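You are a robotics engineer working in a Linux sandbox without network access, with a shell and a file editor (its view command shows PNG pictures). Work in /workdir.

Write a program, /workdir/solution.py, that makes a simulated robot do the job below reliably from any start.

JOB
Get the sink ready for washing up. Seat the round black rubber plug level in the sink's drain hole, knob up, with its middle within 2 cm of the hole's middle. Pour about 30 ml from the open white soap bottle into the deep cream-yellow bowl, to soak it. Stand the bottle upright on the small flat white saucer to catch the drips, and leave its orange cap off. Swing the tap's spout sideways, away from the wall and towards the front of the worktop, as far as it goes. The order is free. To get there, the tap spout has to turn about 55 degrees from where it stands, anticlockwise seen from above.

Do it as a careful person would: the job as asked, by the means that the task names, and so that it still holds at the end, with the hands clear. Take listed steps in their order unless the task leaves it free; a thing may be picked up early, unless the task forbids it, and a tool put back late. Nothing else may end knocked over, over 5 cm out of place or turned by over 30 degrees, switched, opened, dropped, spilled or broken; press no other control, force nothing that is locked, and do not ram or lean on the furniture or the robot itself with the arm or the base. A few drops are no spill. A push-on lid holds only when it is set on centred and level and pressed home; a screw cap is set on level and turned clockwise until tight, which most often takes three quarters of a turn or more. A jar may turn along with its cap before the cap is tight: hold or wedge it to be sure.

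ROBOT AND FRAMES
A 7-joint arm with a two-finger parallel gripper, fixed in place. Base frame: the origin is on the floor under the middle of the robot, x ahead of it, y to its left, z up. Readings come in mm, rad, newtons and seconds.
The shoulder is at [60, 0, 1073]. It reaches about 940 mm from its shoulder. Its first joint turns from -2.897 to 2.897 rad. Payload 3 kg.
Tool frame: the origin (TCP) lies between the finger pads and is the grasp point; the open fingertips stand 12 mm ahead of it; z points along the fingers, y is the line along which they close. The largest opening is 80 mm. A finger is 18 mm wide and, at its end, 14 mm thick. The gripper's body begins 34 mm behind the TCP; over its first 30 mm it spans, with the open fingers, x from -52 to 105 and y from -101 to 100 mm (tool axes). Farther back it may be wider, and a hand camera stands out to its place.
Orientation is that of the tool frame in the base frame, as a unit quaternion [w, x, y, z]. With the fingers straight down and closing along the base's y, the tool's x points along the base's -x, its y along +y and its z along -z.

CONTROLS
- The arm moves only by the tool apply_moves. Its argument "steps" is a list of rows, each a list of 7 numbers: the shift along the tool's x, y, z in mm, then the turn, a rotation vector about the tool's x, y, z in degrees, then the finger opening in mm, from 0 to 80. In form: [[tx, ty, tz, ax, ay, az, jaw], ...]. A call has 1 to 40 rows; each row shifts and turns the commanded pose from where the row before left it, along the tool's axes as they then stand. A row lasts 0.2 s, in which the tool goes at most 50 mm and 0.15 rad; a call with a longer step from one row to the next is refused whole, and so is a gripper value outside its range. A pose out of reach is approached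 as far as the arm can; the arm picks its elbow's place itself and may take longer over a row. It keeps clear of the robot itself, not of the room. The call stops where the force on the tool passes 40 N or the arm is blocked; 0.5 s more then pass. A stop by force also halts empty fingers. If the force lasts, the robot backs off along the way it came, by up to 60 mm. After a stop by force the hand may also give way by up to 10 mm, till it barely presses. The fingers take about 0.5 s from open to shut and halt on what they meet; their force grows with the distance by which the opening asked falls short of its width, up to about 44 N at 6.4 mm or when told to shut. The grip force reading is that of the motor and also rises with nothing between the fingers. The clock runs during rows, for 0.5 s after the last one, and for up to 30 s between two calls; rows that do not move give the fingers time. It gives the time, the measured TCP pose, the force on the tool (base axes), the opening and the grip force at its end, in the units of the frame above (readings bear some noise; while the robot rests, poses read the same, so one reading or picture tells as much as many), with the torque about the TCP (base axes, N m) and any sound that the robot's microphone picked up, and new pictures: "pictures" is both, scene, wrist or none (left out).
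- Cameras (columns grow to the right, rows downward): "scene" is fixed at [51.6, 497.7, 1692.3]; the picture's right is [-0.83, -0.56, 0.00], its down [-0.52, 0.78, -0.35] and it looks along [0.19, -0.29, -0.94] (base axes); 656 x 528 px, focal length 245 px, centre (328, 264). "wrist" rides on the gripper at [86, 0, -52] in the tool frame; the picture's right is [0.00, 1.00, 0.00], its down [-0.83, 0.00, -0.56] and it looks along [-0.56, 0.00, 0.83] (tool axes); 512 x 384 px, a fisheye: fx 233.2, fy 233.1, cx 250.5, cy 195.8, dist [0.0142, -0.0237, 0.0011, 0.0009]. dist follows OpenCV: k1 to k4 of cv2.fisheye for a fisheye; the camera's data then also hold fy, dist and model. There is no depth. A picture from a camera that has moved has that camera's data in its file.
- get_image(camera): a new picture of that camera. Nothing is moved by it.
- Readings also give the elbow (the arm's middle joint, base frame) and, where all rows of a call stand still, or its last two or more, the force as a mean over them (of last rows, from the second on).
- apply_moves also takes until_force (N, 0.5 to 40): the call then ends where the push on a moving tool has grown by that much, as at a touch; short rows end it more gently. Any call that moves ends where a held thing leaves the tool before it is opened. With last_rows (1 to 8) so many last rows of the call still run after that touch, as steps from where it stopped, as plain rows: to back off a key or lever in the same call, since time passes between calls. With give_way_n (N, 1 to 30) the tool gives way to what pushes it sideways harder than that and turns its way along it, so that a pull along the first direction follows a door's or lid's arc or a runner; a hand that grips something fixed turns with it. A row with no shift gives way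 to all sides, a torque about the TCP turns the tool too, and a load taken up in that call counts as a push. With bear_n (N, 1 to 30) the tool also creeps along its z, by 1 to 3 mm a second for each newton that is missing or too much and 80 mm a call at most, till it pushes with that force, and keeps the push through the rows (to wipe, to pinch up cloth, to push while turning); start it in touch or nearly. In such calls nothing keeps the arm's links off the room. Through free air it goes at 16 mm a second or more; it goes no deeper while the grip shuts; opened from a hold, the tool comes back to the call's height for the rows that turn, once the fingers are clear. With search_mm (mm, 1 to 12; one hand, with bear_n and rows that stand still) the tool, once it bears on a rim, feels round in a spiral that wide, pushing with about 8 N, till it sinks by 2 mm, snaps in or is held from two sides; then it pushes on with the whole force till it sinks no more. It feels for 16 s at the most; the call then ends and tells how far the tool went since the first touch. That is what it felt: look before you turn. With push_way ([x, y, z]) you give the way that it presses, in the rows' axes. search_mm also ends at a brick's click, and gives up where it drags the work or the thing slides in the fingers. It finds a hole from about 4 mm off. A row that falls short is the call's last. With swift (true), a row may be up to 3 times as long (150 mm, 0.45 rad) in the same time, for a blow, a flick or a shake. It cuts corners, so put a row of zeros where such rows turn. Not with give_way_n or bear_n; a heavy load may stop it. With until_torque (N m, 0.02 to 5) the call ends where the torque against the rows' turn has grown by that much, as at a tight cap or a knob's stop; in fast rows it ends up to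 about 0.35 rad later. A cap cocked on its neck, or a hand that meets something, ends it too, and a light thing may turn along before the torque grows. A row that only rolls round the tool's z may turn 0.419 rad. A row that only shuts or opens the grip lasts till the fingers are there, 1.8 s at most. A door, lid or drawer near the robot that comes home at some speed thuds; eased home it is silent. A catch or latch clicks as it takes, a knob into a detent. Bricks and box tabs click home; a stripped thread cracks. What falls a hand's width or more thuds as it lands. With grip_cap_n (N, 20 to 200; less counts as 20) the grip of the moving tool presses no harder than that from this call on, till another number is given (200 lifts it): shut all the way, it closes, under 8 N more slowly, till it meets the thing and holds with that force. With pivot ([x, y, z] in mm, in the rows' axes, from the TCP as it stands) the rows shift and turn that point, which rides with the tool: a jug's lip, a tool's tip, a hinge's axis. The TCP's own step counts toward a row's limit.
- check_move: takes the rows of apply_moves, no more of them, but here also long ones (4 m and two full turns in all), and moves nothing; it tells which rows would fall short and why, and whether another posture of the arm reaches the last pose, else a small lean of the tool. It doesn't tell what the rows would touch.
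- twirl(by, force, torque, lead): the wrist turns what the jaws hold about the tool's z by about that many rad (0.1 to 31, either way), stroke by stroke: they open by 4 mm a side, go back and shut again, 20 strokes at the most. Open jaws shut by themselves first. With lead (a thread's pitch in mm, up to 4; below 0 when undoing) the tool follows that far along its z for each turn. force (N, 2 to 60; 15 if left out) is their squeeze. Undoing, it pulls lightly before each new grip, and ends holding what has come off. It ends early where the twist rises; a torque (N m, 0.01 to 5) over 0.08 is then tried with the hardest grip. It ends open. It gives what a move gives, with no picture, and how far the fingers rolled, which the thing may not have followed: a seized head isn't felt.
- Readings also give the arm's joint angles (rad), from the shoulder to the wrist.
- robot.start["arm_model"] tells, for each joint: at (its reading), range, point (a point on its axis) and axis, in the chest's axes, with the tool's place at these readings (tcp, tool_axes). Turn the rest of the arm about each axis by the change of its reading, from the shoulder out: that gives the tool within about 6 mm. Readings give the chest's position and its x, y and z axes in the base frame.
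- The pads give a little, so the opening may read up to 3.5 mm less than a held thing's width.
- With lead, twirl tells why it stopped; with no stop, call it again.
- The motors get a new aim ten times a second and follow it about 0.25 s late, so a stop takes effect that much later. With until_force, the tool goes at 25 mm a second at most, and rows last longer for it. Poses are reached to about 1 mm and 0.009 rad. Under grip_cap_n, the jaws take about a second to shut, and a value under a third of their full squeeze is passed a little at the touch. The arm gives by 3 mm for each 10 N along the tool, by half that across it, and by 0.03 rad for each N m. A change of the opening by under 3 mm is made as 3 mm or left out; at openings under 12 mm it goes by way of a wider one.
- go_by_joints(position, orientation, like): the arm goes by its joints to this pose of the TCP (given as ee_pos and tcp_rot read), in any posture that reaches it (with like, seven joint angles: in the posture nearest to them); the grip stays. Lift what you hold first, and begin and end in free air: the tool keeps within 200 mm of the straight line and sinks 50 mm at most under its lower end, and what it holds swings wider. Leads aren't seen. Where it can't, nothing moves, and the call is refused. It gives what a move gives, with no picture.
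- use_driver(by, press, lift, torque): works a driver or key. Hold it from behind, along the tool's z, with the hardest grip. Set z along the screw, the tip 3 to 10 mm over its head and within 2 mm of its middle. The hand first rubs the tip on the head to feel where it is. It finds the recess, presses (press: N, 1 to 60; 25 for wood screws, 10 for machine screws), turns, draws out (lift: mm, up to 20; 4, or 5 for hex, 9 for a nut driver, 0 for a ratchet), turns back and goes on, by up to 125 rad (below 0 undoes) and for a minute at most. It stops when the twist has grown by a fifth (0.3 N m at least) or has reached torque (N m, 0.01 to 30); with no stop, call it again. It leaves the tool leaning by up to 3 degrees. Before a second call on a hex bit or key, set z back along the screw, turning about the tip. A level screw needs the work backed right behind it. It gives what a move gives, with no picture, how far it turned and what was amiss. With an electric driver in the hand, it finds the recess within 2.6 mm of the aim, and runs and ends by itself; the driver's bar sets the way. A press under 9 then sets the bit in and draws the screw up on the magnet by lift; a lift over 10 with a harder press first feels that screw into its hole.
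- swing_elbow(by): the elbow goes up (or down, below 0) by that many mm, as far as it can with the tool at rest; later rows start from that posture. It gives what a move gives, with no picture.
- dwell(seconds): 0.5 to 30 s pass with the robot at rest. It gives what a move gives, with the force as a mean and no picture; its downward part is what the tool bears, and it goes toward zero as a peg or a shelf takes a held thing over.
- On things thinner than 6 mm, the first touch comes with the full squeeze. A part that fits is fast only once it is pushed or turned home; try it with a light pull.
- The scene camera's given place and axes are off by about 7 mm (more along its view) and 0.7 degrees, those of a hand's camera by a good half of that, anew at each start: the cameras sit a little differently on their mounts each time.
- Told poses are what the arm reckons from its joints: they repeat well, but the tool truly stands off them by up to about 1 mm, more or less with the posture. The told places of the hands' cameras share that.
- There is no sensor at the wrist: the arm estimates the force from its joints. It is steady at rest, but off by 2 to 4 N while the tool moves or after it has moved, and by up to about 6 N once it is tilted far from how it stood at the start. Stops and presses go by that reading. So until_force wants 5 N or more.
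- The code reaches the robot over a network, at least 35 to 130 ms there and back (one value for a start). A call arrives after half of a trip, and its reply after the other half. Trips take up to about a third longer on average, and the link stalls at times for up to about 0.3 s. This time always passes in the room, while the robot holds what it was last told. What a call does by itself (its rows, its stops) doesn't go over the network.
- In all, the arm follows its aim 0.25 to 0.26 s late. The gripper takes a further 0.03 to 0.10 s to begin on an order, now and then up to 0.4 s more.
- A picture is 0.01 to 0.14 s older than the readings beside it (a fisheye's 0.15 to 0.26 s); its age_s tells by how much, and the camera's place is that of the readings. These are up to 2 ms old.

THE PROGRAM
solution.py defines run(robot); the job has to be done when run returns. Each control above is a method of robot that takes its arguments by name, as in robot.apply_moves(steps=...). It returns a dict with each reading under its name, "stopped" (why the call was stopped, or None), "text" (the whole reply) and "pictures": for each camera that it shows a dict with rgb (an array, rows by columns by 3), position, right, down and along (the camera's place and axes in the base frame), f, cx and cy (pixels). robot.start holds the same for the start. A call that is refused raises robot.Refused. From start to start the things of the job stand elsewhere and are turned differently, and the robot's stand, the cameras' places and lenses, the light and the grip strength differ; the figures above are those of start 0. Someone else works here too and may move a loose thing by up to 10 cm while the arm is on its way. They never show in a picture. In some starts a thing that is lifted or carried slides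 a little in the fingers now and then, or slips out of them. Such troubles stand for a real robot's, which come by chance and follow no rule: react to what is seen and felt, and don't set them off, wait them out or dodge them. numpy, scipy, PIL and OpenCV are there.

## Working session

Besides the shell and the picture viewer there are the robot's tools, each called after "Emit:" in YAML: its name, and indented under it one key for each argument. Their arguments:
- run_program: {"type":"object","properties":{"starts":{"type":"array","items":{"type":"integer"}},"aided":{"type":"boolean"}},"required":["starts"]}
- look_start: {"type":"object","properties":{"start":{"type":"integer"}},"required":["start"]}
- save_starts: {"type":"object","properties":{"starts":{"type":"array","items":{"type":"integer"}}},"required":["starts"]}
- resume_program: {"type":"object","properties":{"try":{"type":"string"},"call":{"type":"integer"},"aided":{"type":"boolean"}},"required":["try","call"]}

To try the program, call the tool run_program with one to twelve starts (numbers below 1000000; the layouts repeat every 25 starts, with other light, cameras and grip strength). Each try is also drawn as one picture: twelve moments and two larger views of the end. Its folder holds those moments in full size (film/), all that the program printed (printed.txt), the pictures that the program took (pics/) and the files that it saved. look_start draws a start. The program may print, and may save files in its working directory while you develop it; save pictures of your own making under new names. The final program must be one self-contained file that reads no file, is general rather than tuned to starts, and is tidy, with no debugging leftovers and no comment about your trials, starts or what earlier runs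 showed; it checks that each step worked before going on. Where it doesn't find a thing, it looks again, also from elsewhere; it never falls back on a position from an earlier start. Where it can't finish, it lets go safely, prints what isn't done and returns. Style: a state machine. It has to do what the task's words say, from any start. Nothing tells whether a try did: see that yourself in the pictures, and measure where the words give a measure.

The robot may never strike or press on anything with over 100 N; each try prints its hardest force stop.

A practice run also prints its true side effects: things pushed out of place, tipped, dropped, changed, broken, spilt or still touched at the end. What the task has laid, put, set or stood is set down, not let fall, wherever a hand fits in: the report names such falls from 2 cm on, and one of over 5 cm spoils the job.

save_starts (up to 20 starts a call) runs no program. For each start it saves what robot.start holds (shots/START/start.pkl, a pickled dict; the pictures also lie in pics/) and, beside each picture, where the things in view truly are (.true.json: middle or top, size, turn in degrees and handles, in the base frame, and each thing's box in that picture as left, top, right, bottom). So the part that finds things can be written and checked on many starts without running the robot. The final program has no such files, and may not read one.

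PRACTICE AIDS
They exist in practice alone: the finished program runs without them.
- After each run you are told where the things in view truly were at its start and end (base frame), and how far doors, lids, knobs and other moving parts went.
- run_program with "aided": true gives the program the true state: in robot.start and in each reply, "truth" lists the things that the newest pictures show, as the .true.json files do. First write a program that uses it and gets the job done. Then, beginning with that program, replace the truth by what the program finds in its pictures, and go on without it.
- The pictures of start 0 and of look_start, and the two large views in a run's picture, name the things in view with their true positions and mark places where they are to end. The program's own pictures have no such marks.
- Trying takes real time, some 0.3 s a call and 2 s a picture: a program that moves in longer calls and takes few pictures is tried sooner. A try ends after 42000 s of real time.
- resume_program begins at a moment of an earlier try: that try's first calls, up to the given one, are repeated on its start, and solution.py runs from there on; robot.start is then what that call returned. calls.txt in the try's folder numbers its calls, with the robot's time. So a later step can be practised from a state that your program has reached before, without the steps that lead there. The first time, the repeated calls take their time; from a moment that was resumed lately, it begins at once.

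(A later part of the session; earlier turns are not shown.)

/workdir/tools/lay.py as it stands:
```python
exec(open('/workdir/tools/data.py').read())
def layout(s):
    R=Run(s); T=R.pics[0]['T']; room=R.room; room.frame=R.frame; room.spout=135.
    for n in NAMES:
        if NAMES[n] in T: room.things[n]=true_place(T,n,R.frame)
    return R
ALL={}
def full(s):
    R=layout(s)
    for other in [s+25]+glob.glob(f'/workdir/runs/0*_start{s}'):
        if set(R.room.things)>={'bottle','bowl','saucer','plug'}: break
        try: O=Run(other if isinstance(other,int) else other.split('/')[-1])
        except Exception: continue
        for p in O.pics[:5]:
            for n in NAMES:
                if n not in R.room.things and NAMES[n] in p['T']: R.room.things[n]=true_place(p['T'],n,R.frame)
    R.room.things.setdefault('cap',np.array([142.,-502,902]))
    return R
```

```bash
cd /workdir && ls && wc -l src/* && cat tools/b.sh && cat tools/dry.py
```

```text
__pycache__
exp
log.txt
pics
runs
shots
solution.py
solution_A.py
src
src_A
src_v1
start0
tools
view
   43 src/a_head.py
   95 src/b_geom.py
  350 src/c_plan.py
  367 src/d_see.py
  116 src/e_arm.py
  527 src/f_job.py
 1498 total
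#!/bin/sh
cd /workdir; python - "$@" <<'P'
import sys
parts=[open('src/%s.py'%f).read().strip('\n') for f in ('a_head','b_geom','c_plan','d_see','e_arm','f_job')]+[open(f).read().strip('\n') for f in sys.argv[1:]]
open('solution.py','w').write('\n\n\n'.join(parts)+'\n')
P
python -m py_compile solution.py
"""dry run of the state machine with a kinematic robot and true places: python tools/dry.py starts... [jitter=N] [upset]"""
exec(open('/workdir/tools/lay.py').read()); exec(compile(open('/workdir/src/f_job.py').read(),'f_job','exec'))
class Fake:
    class Refused(Exception): pass
    def __init__(s,R):
        s.start=R.start; s.P=R.planner; s.frame=R.frame; s.q=np.array(R.start['joint angles']); s.w=80; s.t=0; s.least={}; s.tag=''
    def read(s,stopped=None):
        T=s.frame@s.P.tool(s.q[None])[0]
        return {'ee_pos':place_of(T),'tcp_rot':np.roll(Rotation.from_matrix(T[:3,:3]).as_quat(),1),'joint angles':s.q,'grip_width':s.w,'stopped':stopped}
    def note(s,qs,kind):
        j=s.job; g=j.planner.gaps(np.array(qs),s.w,'spout' if s.tag=='swing_spout' else j.name if s.tag!='survey' else None)[:,:-7].min()
        if j.sink_known and 'bottle' in j.things and g<s.least.get(kind,(99,))[0]: s.least[kind]=(round(g),s.tag)
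    def apply_moves(s,steps,until_force=None):
        T=s.P.tool(s.q[None])[0]; qs=[]; stop=None; j=s.job
        for r in steps:
            T=T@pose(rotation_by(np.radians(r[3:6])),r[:3]); s.q=s.P.solve(T[None],s.q[None],6)[0][0]; qs.append(s.q); s.t+=.2
            assert norm(r[:3])<=50 and np.radians(norm(r[3:6]))<=.15,r
            s.w=r[6] if r[6] else 22 if s.tag=='swing_spout' else j.plan.hold.width
            if until_force==7 and j.grip is not None:
                f=place_of(T@inv(j.grip)); g=763 if f[1]>-150 else 908 if f[1]<-600 else 902
                if f[2]<g+(25 if j.plan.hold is BY_RIM else 0): stop='touch'; break
            if until_force==12 and s.tag=='swing_spout' and np.degrees(np.arctan2(T[1,3]-TAP[1],T[0,3]-TAP[0]))%360>191: stop='touch'; break
        s.t+=.7; s.note(qs,'rows'); return s.read(stop)
    def go_by_joints(s,position,orientation,like):
        s.note(np.linspace(s.q,like,30),'joints'); s.q=np.array(like); s.t+=2; s.far=min(getattr(s,'far',0),s.P.tool(s.q[None])[0][0,3]); return s.read()
    def dwell(s,seconds): s.t+=seconds; return s.read()
class V0:
    def hide(s,p): pass
def dry(seed,jit=0,upset=False):
    R=full(seed%25); true=dict(R.room.things); rng=np.random.default_rng(seed)
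    if jit:
        n=['bottle','plug','bowl','saucer'][seed//25%4]
        for _ in range(200):
            a=rng.uniform(0,6.3); p=true[n]+rng.uniform(40,100)*vectors(np.cos(a),np.sin(a),0)
            if R.room.distance(p+10*Z,n,np.inf)>OUTLINES[n][0][0]+3 and p[0]>FRONT+OUTLINES[n][0][0] and p[1]<-205: true[n]=p; break
    if upset=='basin': true['plug']=vectors(*rng.uniform(-90,90,2),749)
    robot=Fake(R); job=robot.job=Job(robot); job.room.frame=R.frame; job.sink_known=True; log=[]; state={'u':2 if upset else 0}
    job.find_sink=lambda:job.survey; job.arm.look=lambda *a,**k:V0(); job.refind=lambda *a:True; job.check_grip=lambda *a:V0(); job.saucer_gone=lambda:False
    def find(name,views):
        if name=='spout': job.room.spout=job.room.spout or 135.
        else: job.things.setdefault(name,true[name])
        if name=='plug': job.upset=state['u']>0; job.knob_heading=None if state['u']==2 else state.get('h')
        return True
    job.find=find
    for n in 'survey plan_grasp close_in grasp move_clear pour stand_bottle seat_plug swing_spout recover'.split():
        def w(f=getattr(job,n),n=n):
            robot.tag=n; r=f()
            if n=='move_clear' and job.plan.hold is BY_RIM: state['u']-=1; state['h']=np.degrees(np.arctan2(*(job.arm.tool@inv(job.plan.grip)@inv(TURN_OVER))[1::-1,0]))
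            if n=='plan_grasp': log.append('%s %.0f'%([k for k,v in globals().items() if v is job.plan.hold][0][3:],job.plan.cost))
            return r
        w.__name__=n; setattr(job,n,w)
    t=time.process_time(); job.run(); _p(seed,*log,'|',robot.least,'far %d t %d cpu %d'%(robot.far,robot.t,time.process_time()-t),'|',*OUT[:4]); OUT.clear()
OUT=[]; _p=print
def print(*a): OUT.append(' '.join(map(str,a))[:60])
held_grip=lambda n,v,g,s:(g,1); plug_in_drain=lambda v:(upright((0,0,763.)),1); search=lambda *a:(np.zeros(3),1)
Pouring.prime=lambda s:s.tip(50) or s.tip(90) or True; Pouring.dose=lambda s:True
A=sys.argv[1:]
for s in A:
    if s.isdigit(): dry(int(s),'jitter' in A,'basin' if 'basin' in A else 'upset' in A)
```

```bash
cd /workdir && cat src/f_job.py
```

```text
# ---------------------------------------------------------------------------------------------- the job

SOAP = 30.0
GOALS = {'soap': 'pouring the soap into the bowl', 'bottle': 'standing the bottle on the saucer',
         'plug': 'seating the plug', 'spout': 'swinging the spout to the front'}
NEEDS = {'soap': {'bottle', 'bowl'}, 'bottle': {'bottle', 'saucer'}, 'plug': {'plug'}, 'spout': set()}
TRIES = 8

# The likeness from which a thing counts as found, and points that span what it hides.
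FOUND = {'bottle': 0.36, 'bowl': 0.5, 'saucer': 0.5, 'cap': 0.45, 'plug': 0.52, 'spout': 0.42}
HULLS = {'bottle': np.vstack([circle(17, MOUTH_HEIGHT), circle(19, 171), circle(30, 125), circle(30)]),
         'bowl': np.vstack([circle(68, 57), circle(35)]), 'plug': np.vstack([circle(33), circle(33, 6)])}

# How far a thing may sit from its grip: ahead, aside and up, and turned between the pads.
STANDING = [(-7, 7), (-5, 5), (-7, 7), (0, 0)]
CARRIED = {'bottle': [(0, 0), (-4.5, 4.5), (-27, 3), (-24, 18)], 'plug': [(-6, 6), (-3, 1), (-6, 3), (0, 0)]}


class Job:
    """The state machine. Each state returns the next one, or raises a Setback, which leads to recover."""

    def __init__(self, robot):
        self.robot = robot
        self.room = Room(robot.start['pictures']['scene']['position'])
        self.arm = Arm(robot, self.room)
        self.planner, self.things = self.arm.planner, self.room.things
        self.first_views = [self.arm.view(picture) for picture in robot.start['pictures'].values()]
        self.sink_known = self.surveyed = self.black_chrome = False
        self.poured = self.seated = self.swung = False
        self.goal = self.name = None  # The goal at hand and the thing to take for it.
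        self.plan = self.purpose = None  # How to take it, and the state that follows.
        self.order, self.tries = list(GOALS), dict.fromkeys([None, *GOALS], 0)
        self.moves_aside = {'bottle': 0, 'plug': 0}
        self.plug_sent = False  # Whether the plug was last on its way to the drain.
        self.upset, self.knob_heading = False, None  # Whether the plug lies on its knob, and how.
        self.grip = self.first_grip = self.first_width = None  # How the held thing sits, and how it sat at first.

    def run(self):
        state = self.find_sink
        while state and self.tries[None] < TRIES:
            try:
                state = state()
            except (Setback, self.robot.Refused) as setback:
                print(f'{state.__name__}: {setback}')
                self.tries[None] += self.goal is None
                state = self.recover
        self.let_go()
        print('\n'.join('Not done: ' + GOALS[goal] for goal in self.undone()) or 'All done.')

    def undone(self):
        stood = NEEDS['bottle'] <= set(self.things) and norm((self.things['bottle'] - self.things['saucer'])[:2]) < 14
        done = {'soap': self.poured, 'bottle': stood, 'plug': self.seated, 'spout': self.swung}
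        return [goal for goal in self.order if not done[goal]]

    def again(self, state, reason):
        """Goes back to a state, as long as the goal has tries left."""
        if self.tries[self.goal] >= TRIES:
            raise Setback(reason)
        print(f'Once more: {reason}.')
        self.tries[self.goal] += 1
        return state

    # ------------------------------------------------------------------------------------------ states

    def find_sink(self):
        """Finds the sink roughly, and rolls the hand for other views until it does."""
        self.room.frame = np.eye(4)
        self.room.mounts = {camera: np.eye(4) for camera in self.room.mounts}
        roll = -np.sign(self.arm.joints[6]) * 0.9 * np.eye(7)[6]
        for _ in range(4):
            frame, fit = sink_guess(self.first_views)
            if fit > 0.4:
                self.room.frame = frame
                settle_sink(self.room, self.first_views, (16, 8, 4))
                return self.survey
            self.arm.go(self.planner.tool((self.arm.joints + roll)[None]))
            self.first_views += [self.arm.look(), self.arm.look('scene')]
        print("The sink isn't to be seen.")
        return None

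    def survey(self):
        """Looks over the sink from above and places everything; from elsewhere too while something is missing."""
        self.goal, views, missing = None, [], ['spout', *GROUNDS]
        self.arm.grip(80)
        for swerve in (0, 35, -35):
            views += [self.arm.look() for poses in lookouts(swerve) if self.arm.reach(poses)]
            views.append(self.arm.look('scene'))
            if not self.sink_known:
                self.first_views += views
                if settle_sink(self.room, self.first_views, (12, 6, 3, 2, 2)) < 0.6:
                    raise Setback("the sink's edges don't fit the pictures")
                self.sink_known, self.black_chrome = True, chrome_is_black(views)
            missing = [name for name in missing if not self.find(name, views)]
            if set(missing) <= {'cap'}:
                break
        for name in missing:
            self.things.pop(name, None)
        self.seated &= 'plug' not in missing
        self.surveyed = True
        return self.choose

    def choose(self):
        """Picks the next goal. The job ends when a fresh survey leaves none that can be reached."""
        for self.goal in self.undone():
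            if self.tries[self.goal] < TRIES and NEEDS[self.goal] <= set(self.things):
                self.tries[self.goal] += 1
                self.surveyed = False
                self.name = 'bottle' if self.goal == 'soap' else self.goal
                return self.swing_spout if self.goal == 'spout' else self.plan_grasp
        return None if self.surveyed else self.survey

    def plan_grasp(self):
        """Plans the grasp for the goal, or one that first moves the thing to where it is easier to take."""
        best, headings = np.inf, np.arange(-180, 180, 7.5)
        if self.name == 'plug' and self.upset:
            headings = HEADINGS if self.knob_heading is None else self.knob_heading + np.array([-6, 0, 6])
        for penalty, hold, tasks, purpose in self.options():
            plan = self.planner.pick(self.arm.joints, hold, tasks, headings) if best > penalty + 16 else None
            if plan and plan.cost + penalty < best:
                best, self.plan, self.purpose = plan.cost + penalty, plan, purpose
        if best == np.inf:
            self.order.sort(key=lambda goal: goal == self.goal)  # The other goals may clear the way.
            raise Setback(f'no grasp of the {self.name} is in reach')
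        return self.close_in

    def close_in(self):
        """Brings the open hand round the thing in stages, and starts over if the thing has been moved."""
        name, hold, planned, trail = self.name, self.plan.hold, self.things[self.name], []
        self.arm.grip(hold.opening)
        self.arm.travel(self.plan.hover)
        for stage in range(1, APPROACH_KEYS):
            trail.append(self.arm.tool)
            seen = self.plug_astray() or self.refind(name, [self.arm.look()])
            if not seen or norm(self.things[name] - planned) > 12:
                self.arm.go(trail[::-1], 25)
                if not self.refind(name, [self.arm.look(), self.arm.look('scene')], 130):
                    raise Setback(f'the {name} is no longer where it was')
                return self.again(self.plan_grasp, f'the {name} has been moved')
            grasp = upright(self.things[name], self.plan.heading) @ self.plan.grip
            self.arm.go([approach(hold, grasp)[stage]], 20, until_force=15 if stage == APPROACH_KEYS - 1 else None)
        return self.grasp

    def grasp(self):
        """Shuts the fingers, checks what they hold and lifts it off."""
        name, hold, grip = self.name, self.plan.hold, self.plan.grip
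        if name == 'bottle' and held_grip(name, self.arm.look(), grip, STANDING)[1] < 0.25:
            raise Setback("the bottle isn't between the fingers")
        self.plug_sent &= name != 'plug'
        self.arm.grip(0)
        self.arm.rest(0.5)
        if abs(self.arm.width - hold.width) > 4.5:
            raise Setback(f'the fingers have shut to {self.arm.width:.0f} mm, which is not on the {name}')
        if hold is BY_BODY:
            grip = held_grip(name, self.arm.look(), grip, STANDING)[0]
        self.grip, self.first_grip, self.first_width = grip, grip, self.arm.width
        self.arm.go([shift(z=14) @ self.arm.tool], 7)
        self.check_grip()
        return self.purpose

    def move_clear(self):
        """Puts the held thing down on a free spot of the drainer, and turns an upset plug over on the way."""
        self.moves_aside[self.name] += 1
        self.put_aside()
        views = self.release()
        return self.choose if self.plan.hold is not BY_RIM and self.refind(self.name, views) else self.survey

    def pour(self):
        """Tilts the bottle over the bowl until the soap is at its neck, then tips it out in small doses."""
        routes = pour_routes(self.things['bowl'])
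        number = self.start_route(routes, release=False)
        pouring = Pouring(self, POUR_HEADINGS[number], POUR_SIDES[number])
        try:
            self.poured = pouring.prime() and pouring.dose()
        finally:
            pouring.right()
        if self.poured:
            self.goal = 'bottle'
            return self.stand_bottle if 'saucer' in self.things else self.move_clear
        if not self.refind('bowl', pouring.views + [self.arm.look('scene')], 130):
            raise Setback('the bowl is no longer where it was')
        return self.again(self.pour, 'the bowl has been moved')

    def stand_bottle(self):
        """Sets the bottle down in the middle of the saucer."""
        routes, doubting = self.goal_routes(), self.tries['bottle'] < TRIES / 2
        above, over = routes[self.start_route(routes)]
        if doubting and self.saucer_gone():
            return self.again(self.follow_saucer, 'the saucer has been moved')
        height = self.lower(over) - self.things['saucer'][2]
        if doubting and abs(height - SAUCER_FLOOR) > 5:
            self.carry([above])
            return self.again(self.follow_saucer, "the saucer isn't under the bottle")
        self.things['bottle'] = self.things['saucer'] + SAUCER_FLOOR * Z
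        views = self.release()
        if not self.refind('bottle', views):
            raise Setback("the bottle isn't standing where it was put")
        self.hide_things(views, ['bottle'])
        if not self.refind('saucer', views, 130) or 'bottle' in self.undone():
            raise Setback("the bottle isn't in the middle of the saucer")
        return self.choose

    def follow_saucer(self):
        """Takes the bottle aside to see where the saucer is now."""
        here = self.arm.tool @ inv(self.grip)
        self.start_route(stack([here @ shift(*combinations([-80, 0], [-220, 220]), 30)] * 2), release=False)
        if not self.refind('saucer', [self.check_grip(), self.past_load(self.arm.look('scene'))], 130):
            raise Setback('the saucer is no longer where it was')
        return self.stand_bottle

    def seat_plug(self):
        """Takes the plug down to the drain, which it sights on the way, and seats it."""
        routes, views, self.plug_sent = self.goal_routes(), [], True
        route = routes[self.start_route(routes)]
        for key in route[-4:-1]:
            self.carry([key])
            views.append(self.check_grip())
        drain, fit = search_near('black drain' if self.black_chrome else 'drain', views, BASIN_FLOOR * Z, 8, 1)
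        drain = drain[:2] if fit > 0.35 else (0, 0)  # Where the chrome mirrors the hand, the sink's edges place it.
        if abs(self.lower(shift(*drain) @ route[-1]) - PLUG_SEAT) > 6:
            raise Setback("the plug doesn't come down on the drain")
        self.things['plug'] = vectors(*drain, PLUG_SEAT)
        views = self.release()
        if darkness(upright(self.things['plug']), views) < 0.5:
            raise Setback("the plug isn't seen in the drain")
        knob = knob_at_drain(views)
        self.seated = norm(knob - drain) < 8.5
        if self.seated:
            return self.choose
        self.things['plug'] = vectors(*knob, PLUG_SEAT - 4)
        return self.again(self.plan_grasp, 'the plug has tipped in the drain')

    def swing_spout(self):
        """Takes the spout between loose fingers and leads it round until it meets its stop."""
        if self.room.spout is None:
            raise Setback("the spout isn't to be seen")
        routes, grips = spout_routes(self.room.spout)
        q, which = self.planner.postures(routes[:, 0], 20)
        cost = self.planner.follow(q, interpolate(routes[which], 30, 15), 70, 'spout', lenient=False)[0]
        cost += self.planner.effort(q - self.arm.joints) + 4 * np.abs(grips[which, 2, 1])
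        if not np.isfinite(cost).any():
            raise Setback('the spout is out of reach')
        grip = grips[which[cost.argmin()]]
        self.arm.grip(70)
        self.arm.travel(q[cost.argmin()])
        self.arm.go([upright(TAP, self.room.spout) @ grip], 20, until_force=15)
        self.arm.grip(0)
        self.arm.rest(0.5)
        if not 16 < self.arm.width < 28:
            raise Setback(f'the fingers have shut to {self.arm.width:.0f} mm, which is not on the spout')
        self.arm.grip(self.arm.width + 7)
        for force in (12, 22, 32):
            arc = upright(TAP, np.linspace(self.room.spout, SPOUT_FRONT + 12, 20)[1:])
            stopped = self.arm.feel(arc @ grip, force, 4)
            self.room.spout = heading_of(self.arm.tool @ inv(grip)) % 360
            self.swung = stopped and self.room.spout > SPOUT_FRONT - 1.5
            if self.swung:
                break
        self.room.spout = min(self.room.spout, SPOUT_FRONT)
        self.arm.grip(70)
        self.arm.go([self.arm.tool @ shift(z=-80)], 20)
        if not self.swung:
            raise Setback("the spout hasn't come to its stop")
        return self.choose

    def recover(self):
        """Gets the hand empty and clear after a setback, and has everything looked for anew."""
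        self.goal = None
        if not self.sink_known:
            return self.find_sink
        self.arm.rest(1.0)
        if self.holding() and not self.over_free_ground():
            with suppress(Setback):
                self.put_aside()
        self.let_go()
        with suppress(Setback):
            self.arm.withdraw(warily=True)
        return self.survey

    # ------------------------------------------------------------------------------------------ looking

    def find(self, name, views):
        """Places the spout or a loose thing anew by some views, and tells whether they show it."""
        if name == 'spout':
            heading, fit = spout_heading(views)
            if fit > FOUND[name]:
                self.room.spout, self.swung = heading, self.swung and heading > SPOUT_FRONT - 5
            return fit > FOUND[name]
        if name == 'plug':
            return self.find_plug(views)
        place, fit = seek(name, views)
        if name == 'bottle' and 'saucer' in self.things:
            floor = self.things['saucer'] + SAUCER_FLOOR * Z
            on_saucer, its_fit = search_near(name, views, floor, 36)
            if its_fit > fit or norm(place - floor) < 40:
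                place, fit = on_saucer, its_fit
        if fit > FOUND[name]:
            self.things[name] = place
        return fit > FOUND[name]

    def find_plug(self, views):
        """Seeks the plug at the drain and, unless it is known to sit there, upright or upset anywhere else."""
        if self.seated and darkness(upright(self.things['plug']), views) > 0.4:
            return True
        plug, fit = plug_in_drain(views, self.black_chrome)
        best = fit + 0.15 * self.plug_sent  # The drain's rim blurs the edges of a plug in it.
        self.things['plug'] = place_of(plug @ shift(z=KNOB_HEIGHT)) - KNOB_HEIGHT * Z
        self.seated, self.upset = best > FOUND['plug'] and norm(self.things['plug'][:2]) < 9, False
        self.hide_things(views, ['bottle', 'bowl'])
        if self.black_chrome:  # Seen from the front, the steel is then as dark as the rubber.
            views = views[-2:]
        for upset, heading in [(False, None), (True, None), *((True, heading) for heading in HEADINGS[::2])]:
            attitude = upset_attitude(heading) if upset else np.eye(4)
            place, fit = seek('plug', views, attitude)
            if fit > best and norm(place[:2]) > 20 and darkness(upright(place) @ attitude, views) > 0.3:
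                best, self.things['plug'] = fit, place
                self.seated, self.upset, self.knob_heading = False, upset, heading
            if best > 0.75 and not self.upset:
                break
        return best > FOUND['plug']

    def refind(self, name, views, reach=24):
        """Corrects a thing's place by some views, and tells whether they show it within reach of the last one."""
        place, fit = search_near(name, views, self.things[name], reach)
        found = fit > (0.2 if norm(place - self.things[name]) < 5 else min(FOUND[name], 0.45))
        if found:
            self.things[name] = place
        return found

    def hide_things(self, views, names):
        for view in views:
            for name in set(names) & set(self.things):
                view.hide(self.things[name] + HULLS[name])

    def past_load(self, view):
        """The view without the part that the held thing hides."""
        view.hide(transform(self.arm.tool @ inv(self.grip), HULLS[self.name]))
        return view

    def saucer_gone(self):
        """Whether the scene camera has the saucer's place in view and doesn't see it there."""
        view, place = self.past_load(self.arm.look('scene')), self.things['saucer']
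        if view.agreement(edges_of('saucer', upright(place), view))[1] < 0.4:
            return False
        seen, fit = search_near('saucer', [view], place, 24)
        return fit < 0.35 or norm(seen - place) > 16

    # ------------------------------------------------------------------------------------------ handling

    def holding(self):
        return self.grip is not None and self.arm.width > 10

    def check_grip(self, after=0.5):
        """Corrects the grip by a look at the held thing, and returns the view past it."""
        view, hold = self.arm.look(after=after), self.plan.hold
        _, y, z = place_of(self.arm.tool)
        if self.arm.width < self.first_width - 4:
            raise Setback(f'the {self.name} has slipped')
        if hold is BY_BODY or (hold is BY_KNOB and y > -100 and z > 860):  # Lower down, the steel mirrors the plug.
            grip, fit = held_grip(self.name, view, self.first_grip, CARRIED[self.name])
            if fit > (0.3 if hold is BY_BODY else 0.65):
                self.grip = grip
        if self.goal == 'soap' and self.tries['soap'] < TRIES / 2 and self.grip[2, 3] > self.first_grip[2, 3] + 8:
            raise Setback('the bottle has slid too far down to pour well')
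        return self.past_load(view)

    def plug_astray(self):
        """Whether the thing at hand is a plug that lies upset or in the basin, where only a survey can place it."""
        return self.name == 'plug' and (self.upset or self.things['plug'][2] < PLATE - 50)

    def options(self):
        """The ways to go about the goal, best first: a penalty, a hold, what has to follow and the state for it."""
        if self.plug_astray():
            holds = [BY_RIM] if self.upset else [BY_KNOB, BY_KNOB_ASLANT]
            return [(0, hold, [(self.clear_routes(hold), True)], self.move_clear) for hold in holds]
        to_goal = [(self.goal_routes(), True)] if self.name == 'plug' or 'saucer' in self.things else []
        if self.goal == 'soap':
            to_bowl = [(pour_routes(self.things['bowl']), False)]
            options = [(0, BY_BODY, to_bowl + to_goal, self.pour), (60, BY_BODY, to_bowl, self.pour)]
        elif self.goal == 'bottle':
            options = [(0, BY_BODY, to_goal, self.stand_bottle), (5, BY_NECK, to_goal, self.stand_bottle)]
        else:
            options = [(0, BY_KNOB, to_goal, self.seat_plug)]
        moves, hold = self.moves_aside[self.name], BY_NECK if self.name == 'bottle' else BY_KNOB_ASLANT
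        if moves < 3:
            options.append((10 + 90 * moves, hold, [(self.clear_routes(hold), True)], self.move_clear))
        return sorted(options, key=lambda option: option[0])

    def goal_routes(self):
        """The routes of the thing at hand to where it is to end."""
        if self.name == 'bottle':
            return put_routes(self.things['saucer'] + SAUCER_FLOOR * Z, CARRY_HEIGHTS[:1])
        return drain_routes()

    def clear_routes(self, hold):
        routes = free_routes(self.room, hold.name)
        return routes @ TURN_OVER if hold is BY_RIM else routes

    def carry(self, keys):
        self.arm.go(keys, 30, 6, self.grip)

    def start_route(self, routes, release=True):
        """Carries the held thing to the start of the best route, and returns that route's number."""
        cost = self.planner.carry(self.arm.joints[None], self.grip[None], self.plan.hold, routes, release)[0][0]
        if not np.isfinite(cost).any():
            raise Setback(f'no free way for the {self.name}')
        for key in lead_in(self.arm.tool @ inv(self.grip), routes[cost.argmin(), 0])[1:]:
            if not np.allclose(key, self.arm.tool @ inv(self.grip), atol=0.02 + 4 * np.eye(4)[3]):
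                self.carry([key])
                self.check_grip()
        return cost.argmin()

    def lower(self, over):
        """Lowers the held thing by way of a pose until it is borne, and returns the height of its foot."""
        self.arm.go([over], 20, 6, self.grip)
        self.check_grip()
        self.carry([over])
        if not self.arm.feel([shift(z=-SET_DOWN - 18) @ self.arm.tool], 7):
            raise Setback(f'nothing bears the {self.name}')
        return (self.arm.tool @ inv(self.grip))[2, 3]

    def put_aside(self):
        routes = self.clear_routes(self.plan.hold)
        over = routes[self.start_route(routes), -1]
        self.lower(over)
        self.things[self.name] = vectors(*place_of(over)[:2], PLATE)

    def release(self):
        """Opens the hand, draws it back and returns the views on the way."""
        self.arm.grip(self.plan.hold.opening)
        self.grip, views = None, []
        for _ in range(2):
            self.arm.go([self.arm.tool @ shift(z=-WITHDRAWAL / 2)], 20)
            views.append(self.arm.look())
        return views

    def over_free_ground(self):
        """Whether the held thing can be set down straight below: on the counter, or the plug in the basin."""
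        x, y, z = place_of(self.arm.tool @ inv(self.grip))
        beside = self.room.distance(vectors(x, y, PLATE + 8), self.name, np.inf) > OUTLINES[self.name][0][0] + 3
        return z < PLATE - 20 or (beside and x > FRONT + 45 and y < -215)

    def let_go(self):
        """Sets down what the hand still holds, and opens it."""
        if self.holding():
            self.arm.feel([shift(z=-230) @ self.arm.tool], 7, 4)
        self.arm.grip(max(self.arm.jaw, 44 if self.name == 'plug' and self.arm.width < 40 else 80))
        self.grip = None


class Pouring:
    """Works the held bottle over the bowl, with the lip over the bowl's middle at every tilt."""

    def __init__(self, job, heading, side):
        self.job, self.arm, self.heading, self.side = job, job.arm, heading, side
        self.bowl, self.grip = job.things['bowl'], job.grip
        self.tilt, self.soap, self.views = 0.0, 0.0, []

    def pose(self, tilt):
        return pouring_pose(self.bowl, self.heading, self.side, tilt)

    def tip(self, tilt):
        keys = self.pose(np.linspace(self.tilt, tilt, 2 + int(abs(tilt - self.tilt) / 8))[1:])
        self.tilt = tilt
        self.arm.go(keys, 25, 4, self.grip)

    def watch(self, after):
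        """Looks into the bowl and notes the soap in it. Returns the view, or None if the bowl isn't under the lip."""
        view = self.job.check_grip(after)
        near = upright(search_near('bowl', [view], self.bowl, 12, 1.5)[0])
        bowl = refine('bowl', [view], lambda values: near @ shift(*values), [4, 4, 6])
        fit, seen = view.agreement(edges_of('bowl', bowl, view), 1.5)
        if seen > 0.1 and fit < 0.45 * seen:
            return None
        self.soap = soap_in_bowl(view, place_of(bowl) if seen > 0.1 else self.bowl)
        return view

    def prime(self):
        """Tilts until the soap runs into the neck. Tells whether the bowl has stayed in its place."""
        dry = None
        for tilt in [50, *np.arange(62, 71, 4), *np.arange(72, 100, 1.5)]:
            self.tip(tilt)
            view = self.watch(0.8)
            if not view:
                return False
            self.grip = self.job.grip
            warmth = neck_warmth(view, self.arm.tool @ inv(self.grip), self.side)
            if dry is None:
                dry, before = warmth, self.soap
            elif warmth < dry - 0.25 or self.soap > before + 3:
                return True
        raise Setback('no soap comes')

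    def dose(self):
        """Dips the bottle briefly, a little deeper while little comes, until the bowl holds enough.

        The thick soap may heap up for some dips before the pool widens, so the yield of those dips is reckoned.
        """
        depth, deepest, heaped = self.tilt, max(self.tilt + 14, 98), 0.0
        while self.soap < SOAP - 2.5 and self.soap + heaped < SOAP:
            if depth > deepest:
                raise Setback('too little soap comes')
            before, self.tilt = self.soap, depth - 3
            rows, portion = (5, 3.5) if before < SOAP / 2 else (3, 2.3)
            stopped = self.arm.run(self.pose(np.array([depth] * rows + [self.tilt])) @ self.grip)
            if stopped:
                raise Setback(stopped)
            if not self.watch(1.0):
                return False
            unchanged = self.soap < before + 2
            heaped = heaped + portion if unchanged and self.soap > 4 else 0.0
            depth += 0.3 * unchanged if self.soap else 0.8
            if tilt_of(self.grip @ inv(self.job.grip)) > 3:  # The bottle has turned between the pads.
                self.grip, depth, heaped = self.job.grip, depth - 2.5, heaped - 4 * portion
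        print(f'Poured about {self.soap + max(heaped, 0):.0f} ml.')
        return True

    def right(self):
        """Stands the bottle up again, with pauses for the lip to drain, and keeps the views of the bowl on the way."""
        for tilt in (self.tilt - 7, 62, 45):
            if 0 < tilt < self.tilt:
                self.tip(tilt)
                self.views.append(self.job.past_load(self.arm.look(after=1.5)))
        self.tip(0)


def run(robot):
    Job(robot).run()
```

```bash
cd /workdir && cat src/a_head.py src/b_geom.py src/e_arm.py
```

```text
"""Gets the sink ready for washing up: soap into the bowl, bottle onto the saucer, plug in, spout round.

All places are in the sink's frame, which is found in the pictures: its origin lies on the floor under the
drain, x points to the wall, y away from the drainer and z up. Lengths are in mm and poses are 4 x 4 matrices.
The pose of a loose thing is that of the middle of its foot; a grip is the tool's pose in the thing's frame.
"""
from collections import namedtuple
from contextlib import suppress

import cv2
import numpy as np
from numpy.linalg import inv, norm
from scipy.optimize import least_squares
from scipy.spatial.transform import Rotation

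X, Y, Z = np.eye(3)

# The kitchen.
WORKTOP, PLATE, BASIN_FLOOR, PLUG_SEAT = 900.0, 902.0, 749.0, 763.0
FRONT, WALL = -250.0, 355.0
PLATE_X, PLATE_Y = (-202.0, 229.5), (-592.6, 205.8)
TAP = np.array([175.0, -176.0, 0.0])
SPOUT = [((0, 0, 1104.5), (167, 0, 1114), 10.9), ((168, 0, 1098), (191, 0, 992), 7.8)]  # At heading 0 from the tap.
SPOUT_BACK, SPOUT_FRONT = 105.0, 190.0
LEVER = [((175, -176, 930), (130, -215, 988), 22), ((130, -215, 998), (88, -251, 1003), 10),
         ((88, -251, 1003), (60, -274, 975), 10)]
CUPBOARDS = [((-25, -520, 1510), (400, 440, 2000)), ((-150, -1700, 1500), (400, -1000, 2000))]
KETTLE = ((221.0, -865.0, WORKTOP), 105, 250)
POST = np.array([(-162.0, 160.0, 740.0), (-162.0, 160.0, 1800.0)])  # On the robot's table, in the base frame.

# The loose things, as stacks of (radius, height).
OUTLINES = {'bottle': [(30, 128), (20, 188)], 'bowl': [(70, 59)], 'saucer': [(62, 10)],
            'plug': [(32, 9), (11, 27)], 'cap': [(19, 16)]}
MOUTH_HEIGHT, MOUTH_RADIUS = 188.0, 14.0
SAUCER_FLOOR = 8.0
KNOB_HEIGHT = 24.0
UPSET_HEIGHT = 26.0  # Of the middle of the plug's disc, when the plug lies on its knob.


class Setback(Exception):
    """A step did not go as planned."""


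# ---------------------------------------------------------------------------------------------- geometry

def pose(rotation, position):
    """Poses from rotation matrices and positions."""
    rotation, position = np.asarray(rotation, float), np.asarray(position, float)
    result = np.tile(np.eye(4), np.broadcast_shapes(rotation.shape[:-2], position.shape[:-1]) + (1, 1))
    result[..., :3, :3], result[..., :3, 3] = rotation, position
    return result


def vectors(x, y, z):
    return np.stack(np.broadcast_arrays(x, y, z), -1).astype(float)


def shift(x=0.0, y=0.0, z=0.0):
    return pose(np.eye(3), vectors(x, y, z))


def rotation_by(rotvec):
    rotvec = np.asarray(rotvec, float)
    return Rotation.from_rotvec(rotvec.reshape(-1, 3)).as_matrix().reshape(rotvec.shape + (3,))


def rotvec_of(poses):
    return Rotation.from_matrix(poses[..., :3, :3].reshape(-1, 3, 3)).as_rotvec().reshape(poses.shape[:-2] + (3,))


def turn(axis, degrees):
    return pose(rotation_by(np.multiply.outer(np.radians(degrees), axis)), np.zeros(3))


def lean(tilt, roll=0.0):
    """The fingers lean from straight down towards x; the camera trails at roll 0 and leads at roll 180."""
    return turn(Y, 180 - np.asarray(tilt)) @ turn(Z, roll)


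def upright(place, heading=0.0):
    return pose(np.eye(3), place) @ turn(Z, heading)


def place_of(poses):
    return poses[..., :3, 3]


def heading_of(one):
    return np.degrees(np.arctan2(one[1, 0], one[0, 0]))


def tilt_of(one):
    return np.degrees(np.arccos(np.clip(one[2, 2], -1, 1)))


def transform(poses, points):
    return points @ poses[..., :3, :3].swapaxes(-1, -2) + poses[..., None, :3, 3]


def combinations(*choices):
    return [grid.ravel() for grid in np.meshgrid(*choices, indexing='ij')]


def stack(keys):
    """Routes [..., key, 4, 4] from a list of their key poses."""
    return np.stack(np.broadcast_arrays(*keys), -3)


def interpolate(keys, step, angle, carried=np.eye(4)):
    """Fills routes with poses so that a frame carried along goes at most step mm and angle degrees at a time."""
    filled = []
    for k in range(1, keys.shape[-3]):
        a, b = keys[..., k - 1, :, :], keys[..., k, :, :]
        way, rotvec = place_of(b) - place_of(a), rotvec_of(inv(a) @ b)
        swing = norm(np.cross(rotvec, place_of(carried)), axis=-1)
        count = np.maximum((norm(way, axis=-1) + swing) / step, np.degrees(norm(rotvec, axis=-1)) / angle)
        count = max(1, int(np.ceil(count.max())))
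        filled += [pose(a[..., :3, :3] @ rotation_by(rotvec * part), place_of(a) + way * part) @ carried
                   for part in np.arange(1, count + 1) / count]
    return stack(filled)


def rod_distance(points, a, b, radius):
    a, way = np.asarray(a, float), np.subtract(b, a)
    along = np.clip((points - a) @ way / (way @ way), 0, 1)
    return norm(points - a - along[..., None] * way, axis=-1) - radius


def outside(excess):
    """Signed distance to a box, from how far a point exceeds it in each direction."""
    return norm(np.maximum(excess, 0), axis=-1) + np.minimum(excess.max(-1), 0)


def drum_distance(points, foot, radius, height):
    off = points - foot
    return outside(np.stack([np.hypot(off[..., 0], off[..., 1]) - radius, off[..., 2] - height], -1))


# ---------------------------------------------------------------------------------------------- the arm

class Arm:
    """Drives the robot in the sink's frame and keeps its last reading."""

    def __init__(self, robot, room):
        self.robot, self.room, self.reading = robot, room, robot.start
        self.planner = Planner(robot.start, room)
        self.jaw = 80.0

    @property
    def tool(self):
        return inv(self.room.frame) @ tool_in(self.reading)

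    @property
    def joints(self):
        return np.array(self.reading['joint angles'])

    @property
    def width(self):
        return self.reading['grip_width']

    def run(self, path, **options):
        """Takes the tool through the poses of a path, one a row, and tells why it stopped, if it did."""
        steps = inv(np.concatenate([[self.tool], path[:-1]])) @ path
        rows = np.column_stack([place_of(steps), np.degrees(rotvec_of(steps)), np.full(len(path), self.jaw)])
        options = {option: value for option, value in options.items() if value}
        for first in range(0, len(rows), 40):
            self.reading = self.robot.apply_moves(steps=rows[first:first + 40].tolist(), **options)
            if self.reading['stopped']:
                return self.reading['stopped']
        return None

    def go(self, keys, step=40, angle=7, grip=np.eye(4), **options):
        """Takes the tool, or with a grip the thing that it holds, through key poses; slowly close to things."""
        path = stack([self.tool, *interpolate(stack([self.tool @ inv(grip), *keys]), step, angle, grip)])
        close = self.room.hand_gap(path, self.width) < 12
        path = np.concatenate([interpolate(path[k:k + 2], 8, 2.5) if close[k:k + 2].any() else path[k + 1:k + 2]
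                               for k in range(len(path) - 1)])
        stopped = self.run(path, **options)
        miss = inv(path[-1]) @ self.tool
        if stopped or norm(place_of(miss)) > 8 or norm(rotvec_of(miss)) > 0.06:
            raise Setback(stopped or 'the arm fell short')

    def feel(self, keys, force, step=2):
        """Creeps through key poses until the push has grown by force, and tells whether it has."""
        return bool(self.run(interpolate(stack([self.tool, *keys]), step, 7), until_force=force))

    def rest(self, seconds):
        self.reading = self.robot.dwell(seconds=seconds)

    def grip(self, jaw):
        if jaw != self.jaw:
            self.jaw = float(jaw)
            self.run(stack([self.tool] * 2))

    def look(self, camera='wrist', after=0.5):
        self.rest(after)
        return self.view(self.robot.get_image(camera=camera)['pictures'][camera])

    def view(self, picture):
        """The view that a picture gives with the arm where it is now."""
        if picture.get('model') == 'fisheye':
            balls = sight_balls(self.width)
            centres, radii = transform(self.tool, balls[:, :3]), balls[:, 3]
        else:
            centres, radii = self.planner.balls(self.joints[None], self.width)
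            centres, radii = centres[0], radii + 12
        return View(picture, self.room, tool_in(self.reading), (centres, radii))

    def travel(self, posture):
        """Takes the empty hand into the open, across by the joints, and in again to a posture."""
        self.withdraw()
        way, outside_posture = self.planner.way_out(posture, self.jaw)
        for least_spread in (0.0, 0.15, 0.3, 0.3):
            try:
                for q in self.planner.detour(self.joints, outside_posture, self.jaw, least_spread):
                    self.swing(q)
            except self.robot.Refused:
                continue
            if way.any():
                self.go(retreat(self.planner.tool(posture[None])[0], *way)[1::-1], 25)
            return
        raise Setback('no free way for the arm')

    def swing(self, q):
        goal = self.room.frame @ self.planner.tool(q[None])[0]
        orientation = np.roll(Rotation.from_matrix(goal[:3, :3]).as_quat(), 1)
        self.reading = self.robot.go_by_joints(position=place_of(goal).tolist(), orientation=orientation.tolist(),
                                               like=q.tolist())
        if self.reading['stopped']:
            raise Setback(self.reading['stopped'])

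    def reach(self, goals):
        """Takes the empty hand to the handiest of some poses, best first, and tells whether one was in reach."""
        q, which = self.planner.postures(goals, 25)
        if not len(q):
            return False
        cost = risk(self.planner.gaps(q, self.jaw), 16) + self.planner.effort(q - self.joints) + 0.2 * which
        if not np.isfinite(cost).any():
            return False
        self.travel(q[cost.argmin()])
        return True

    def withdraw(self, warily=False):
        """Takes the hand out into the open, if it isn't there; warily if it may be round something."""
        way = self.planner.way_out(self.joints, self.jaw, warily)[0]
        if way.any():
            self.go(retreat(self.tool, *way)[1:], 25, until_force=15 if warily else None)


def tool_in(reading):
    """The tool's pose in the base frame."""
    return pose(Rotation.from_quat(np.roll(reading['tcp_rot'], -1)).as_matrix(), reading['ee_pos'])
```

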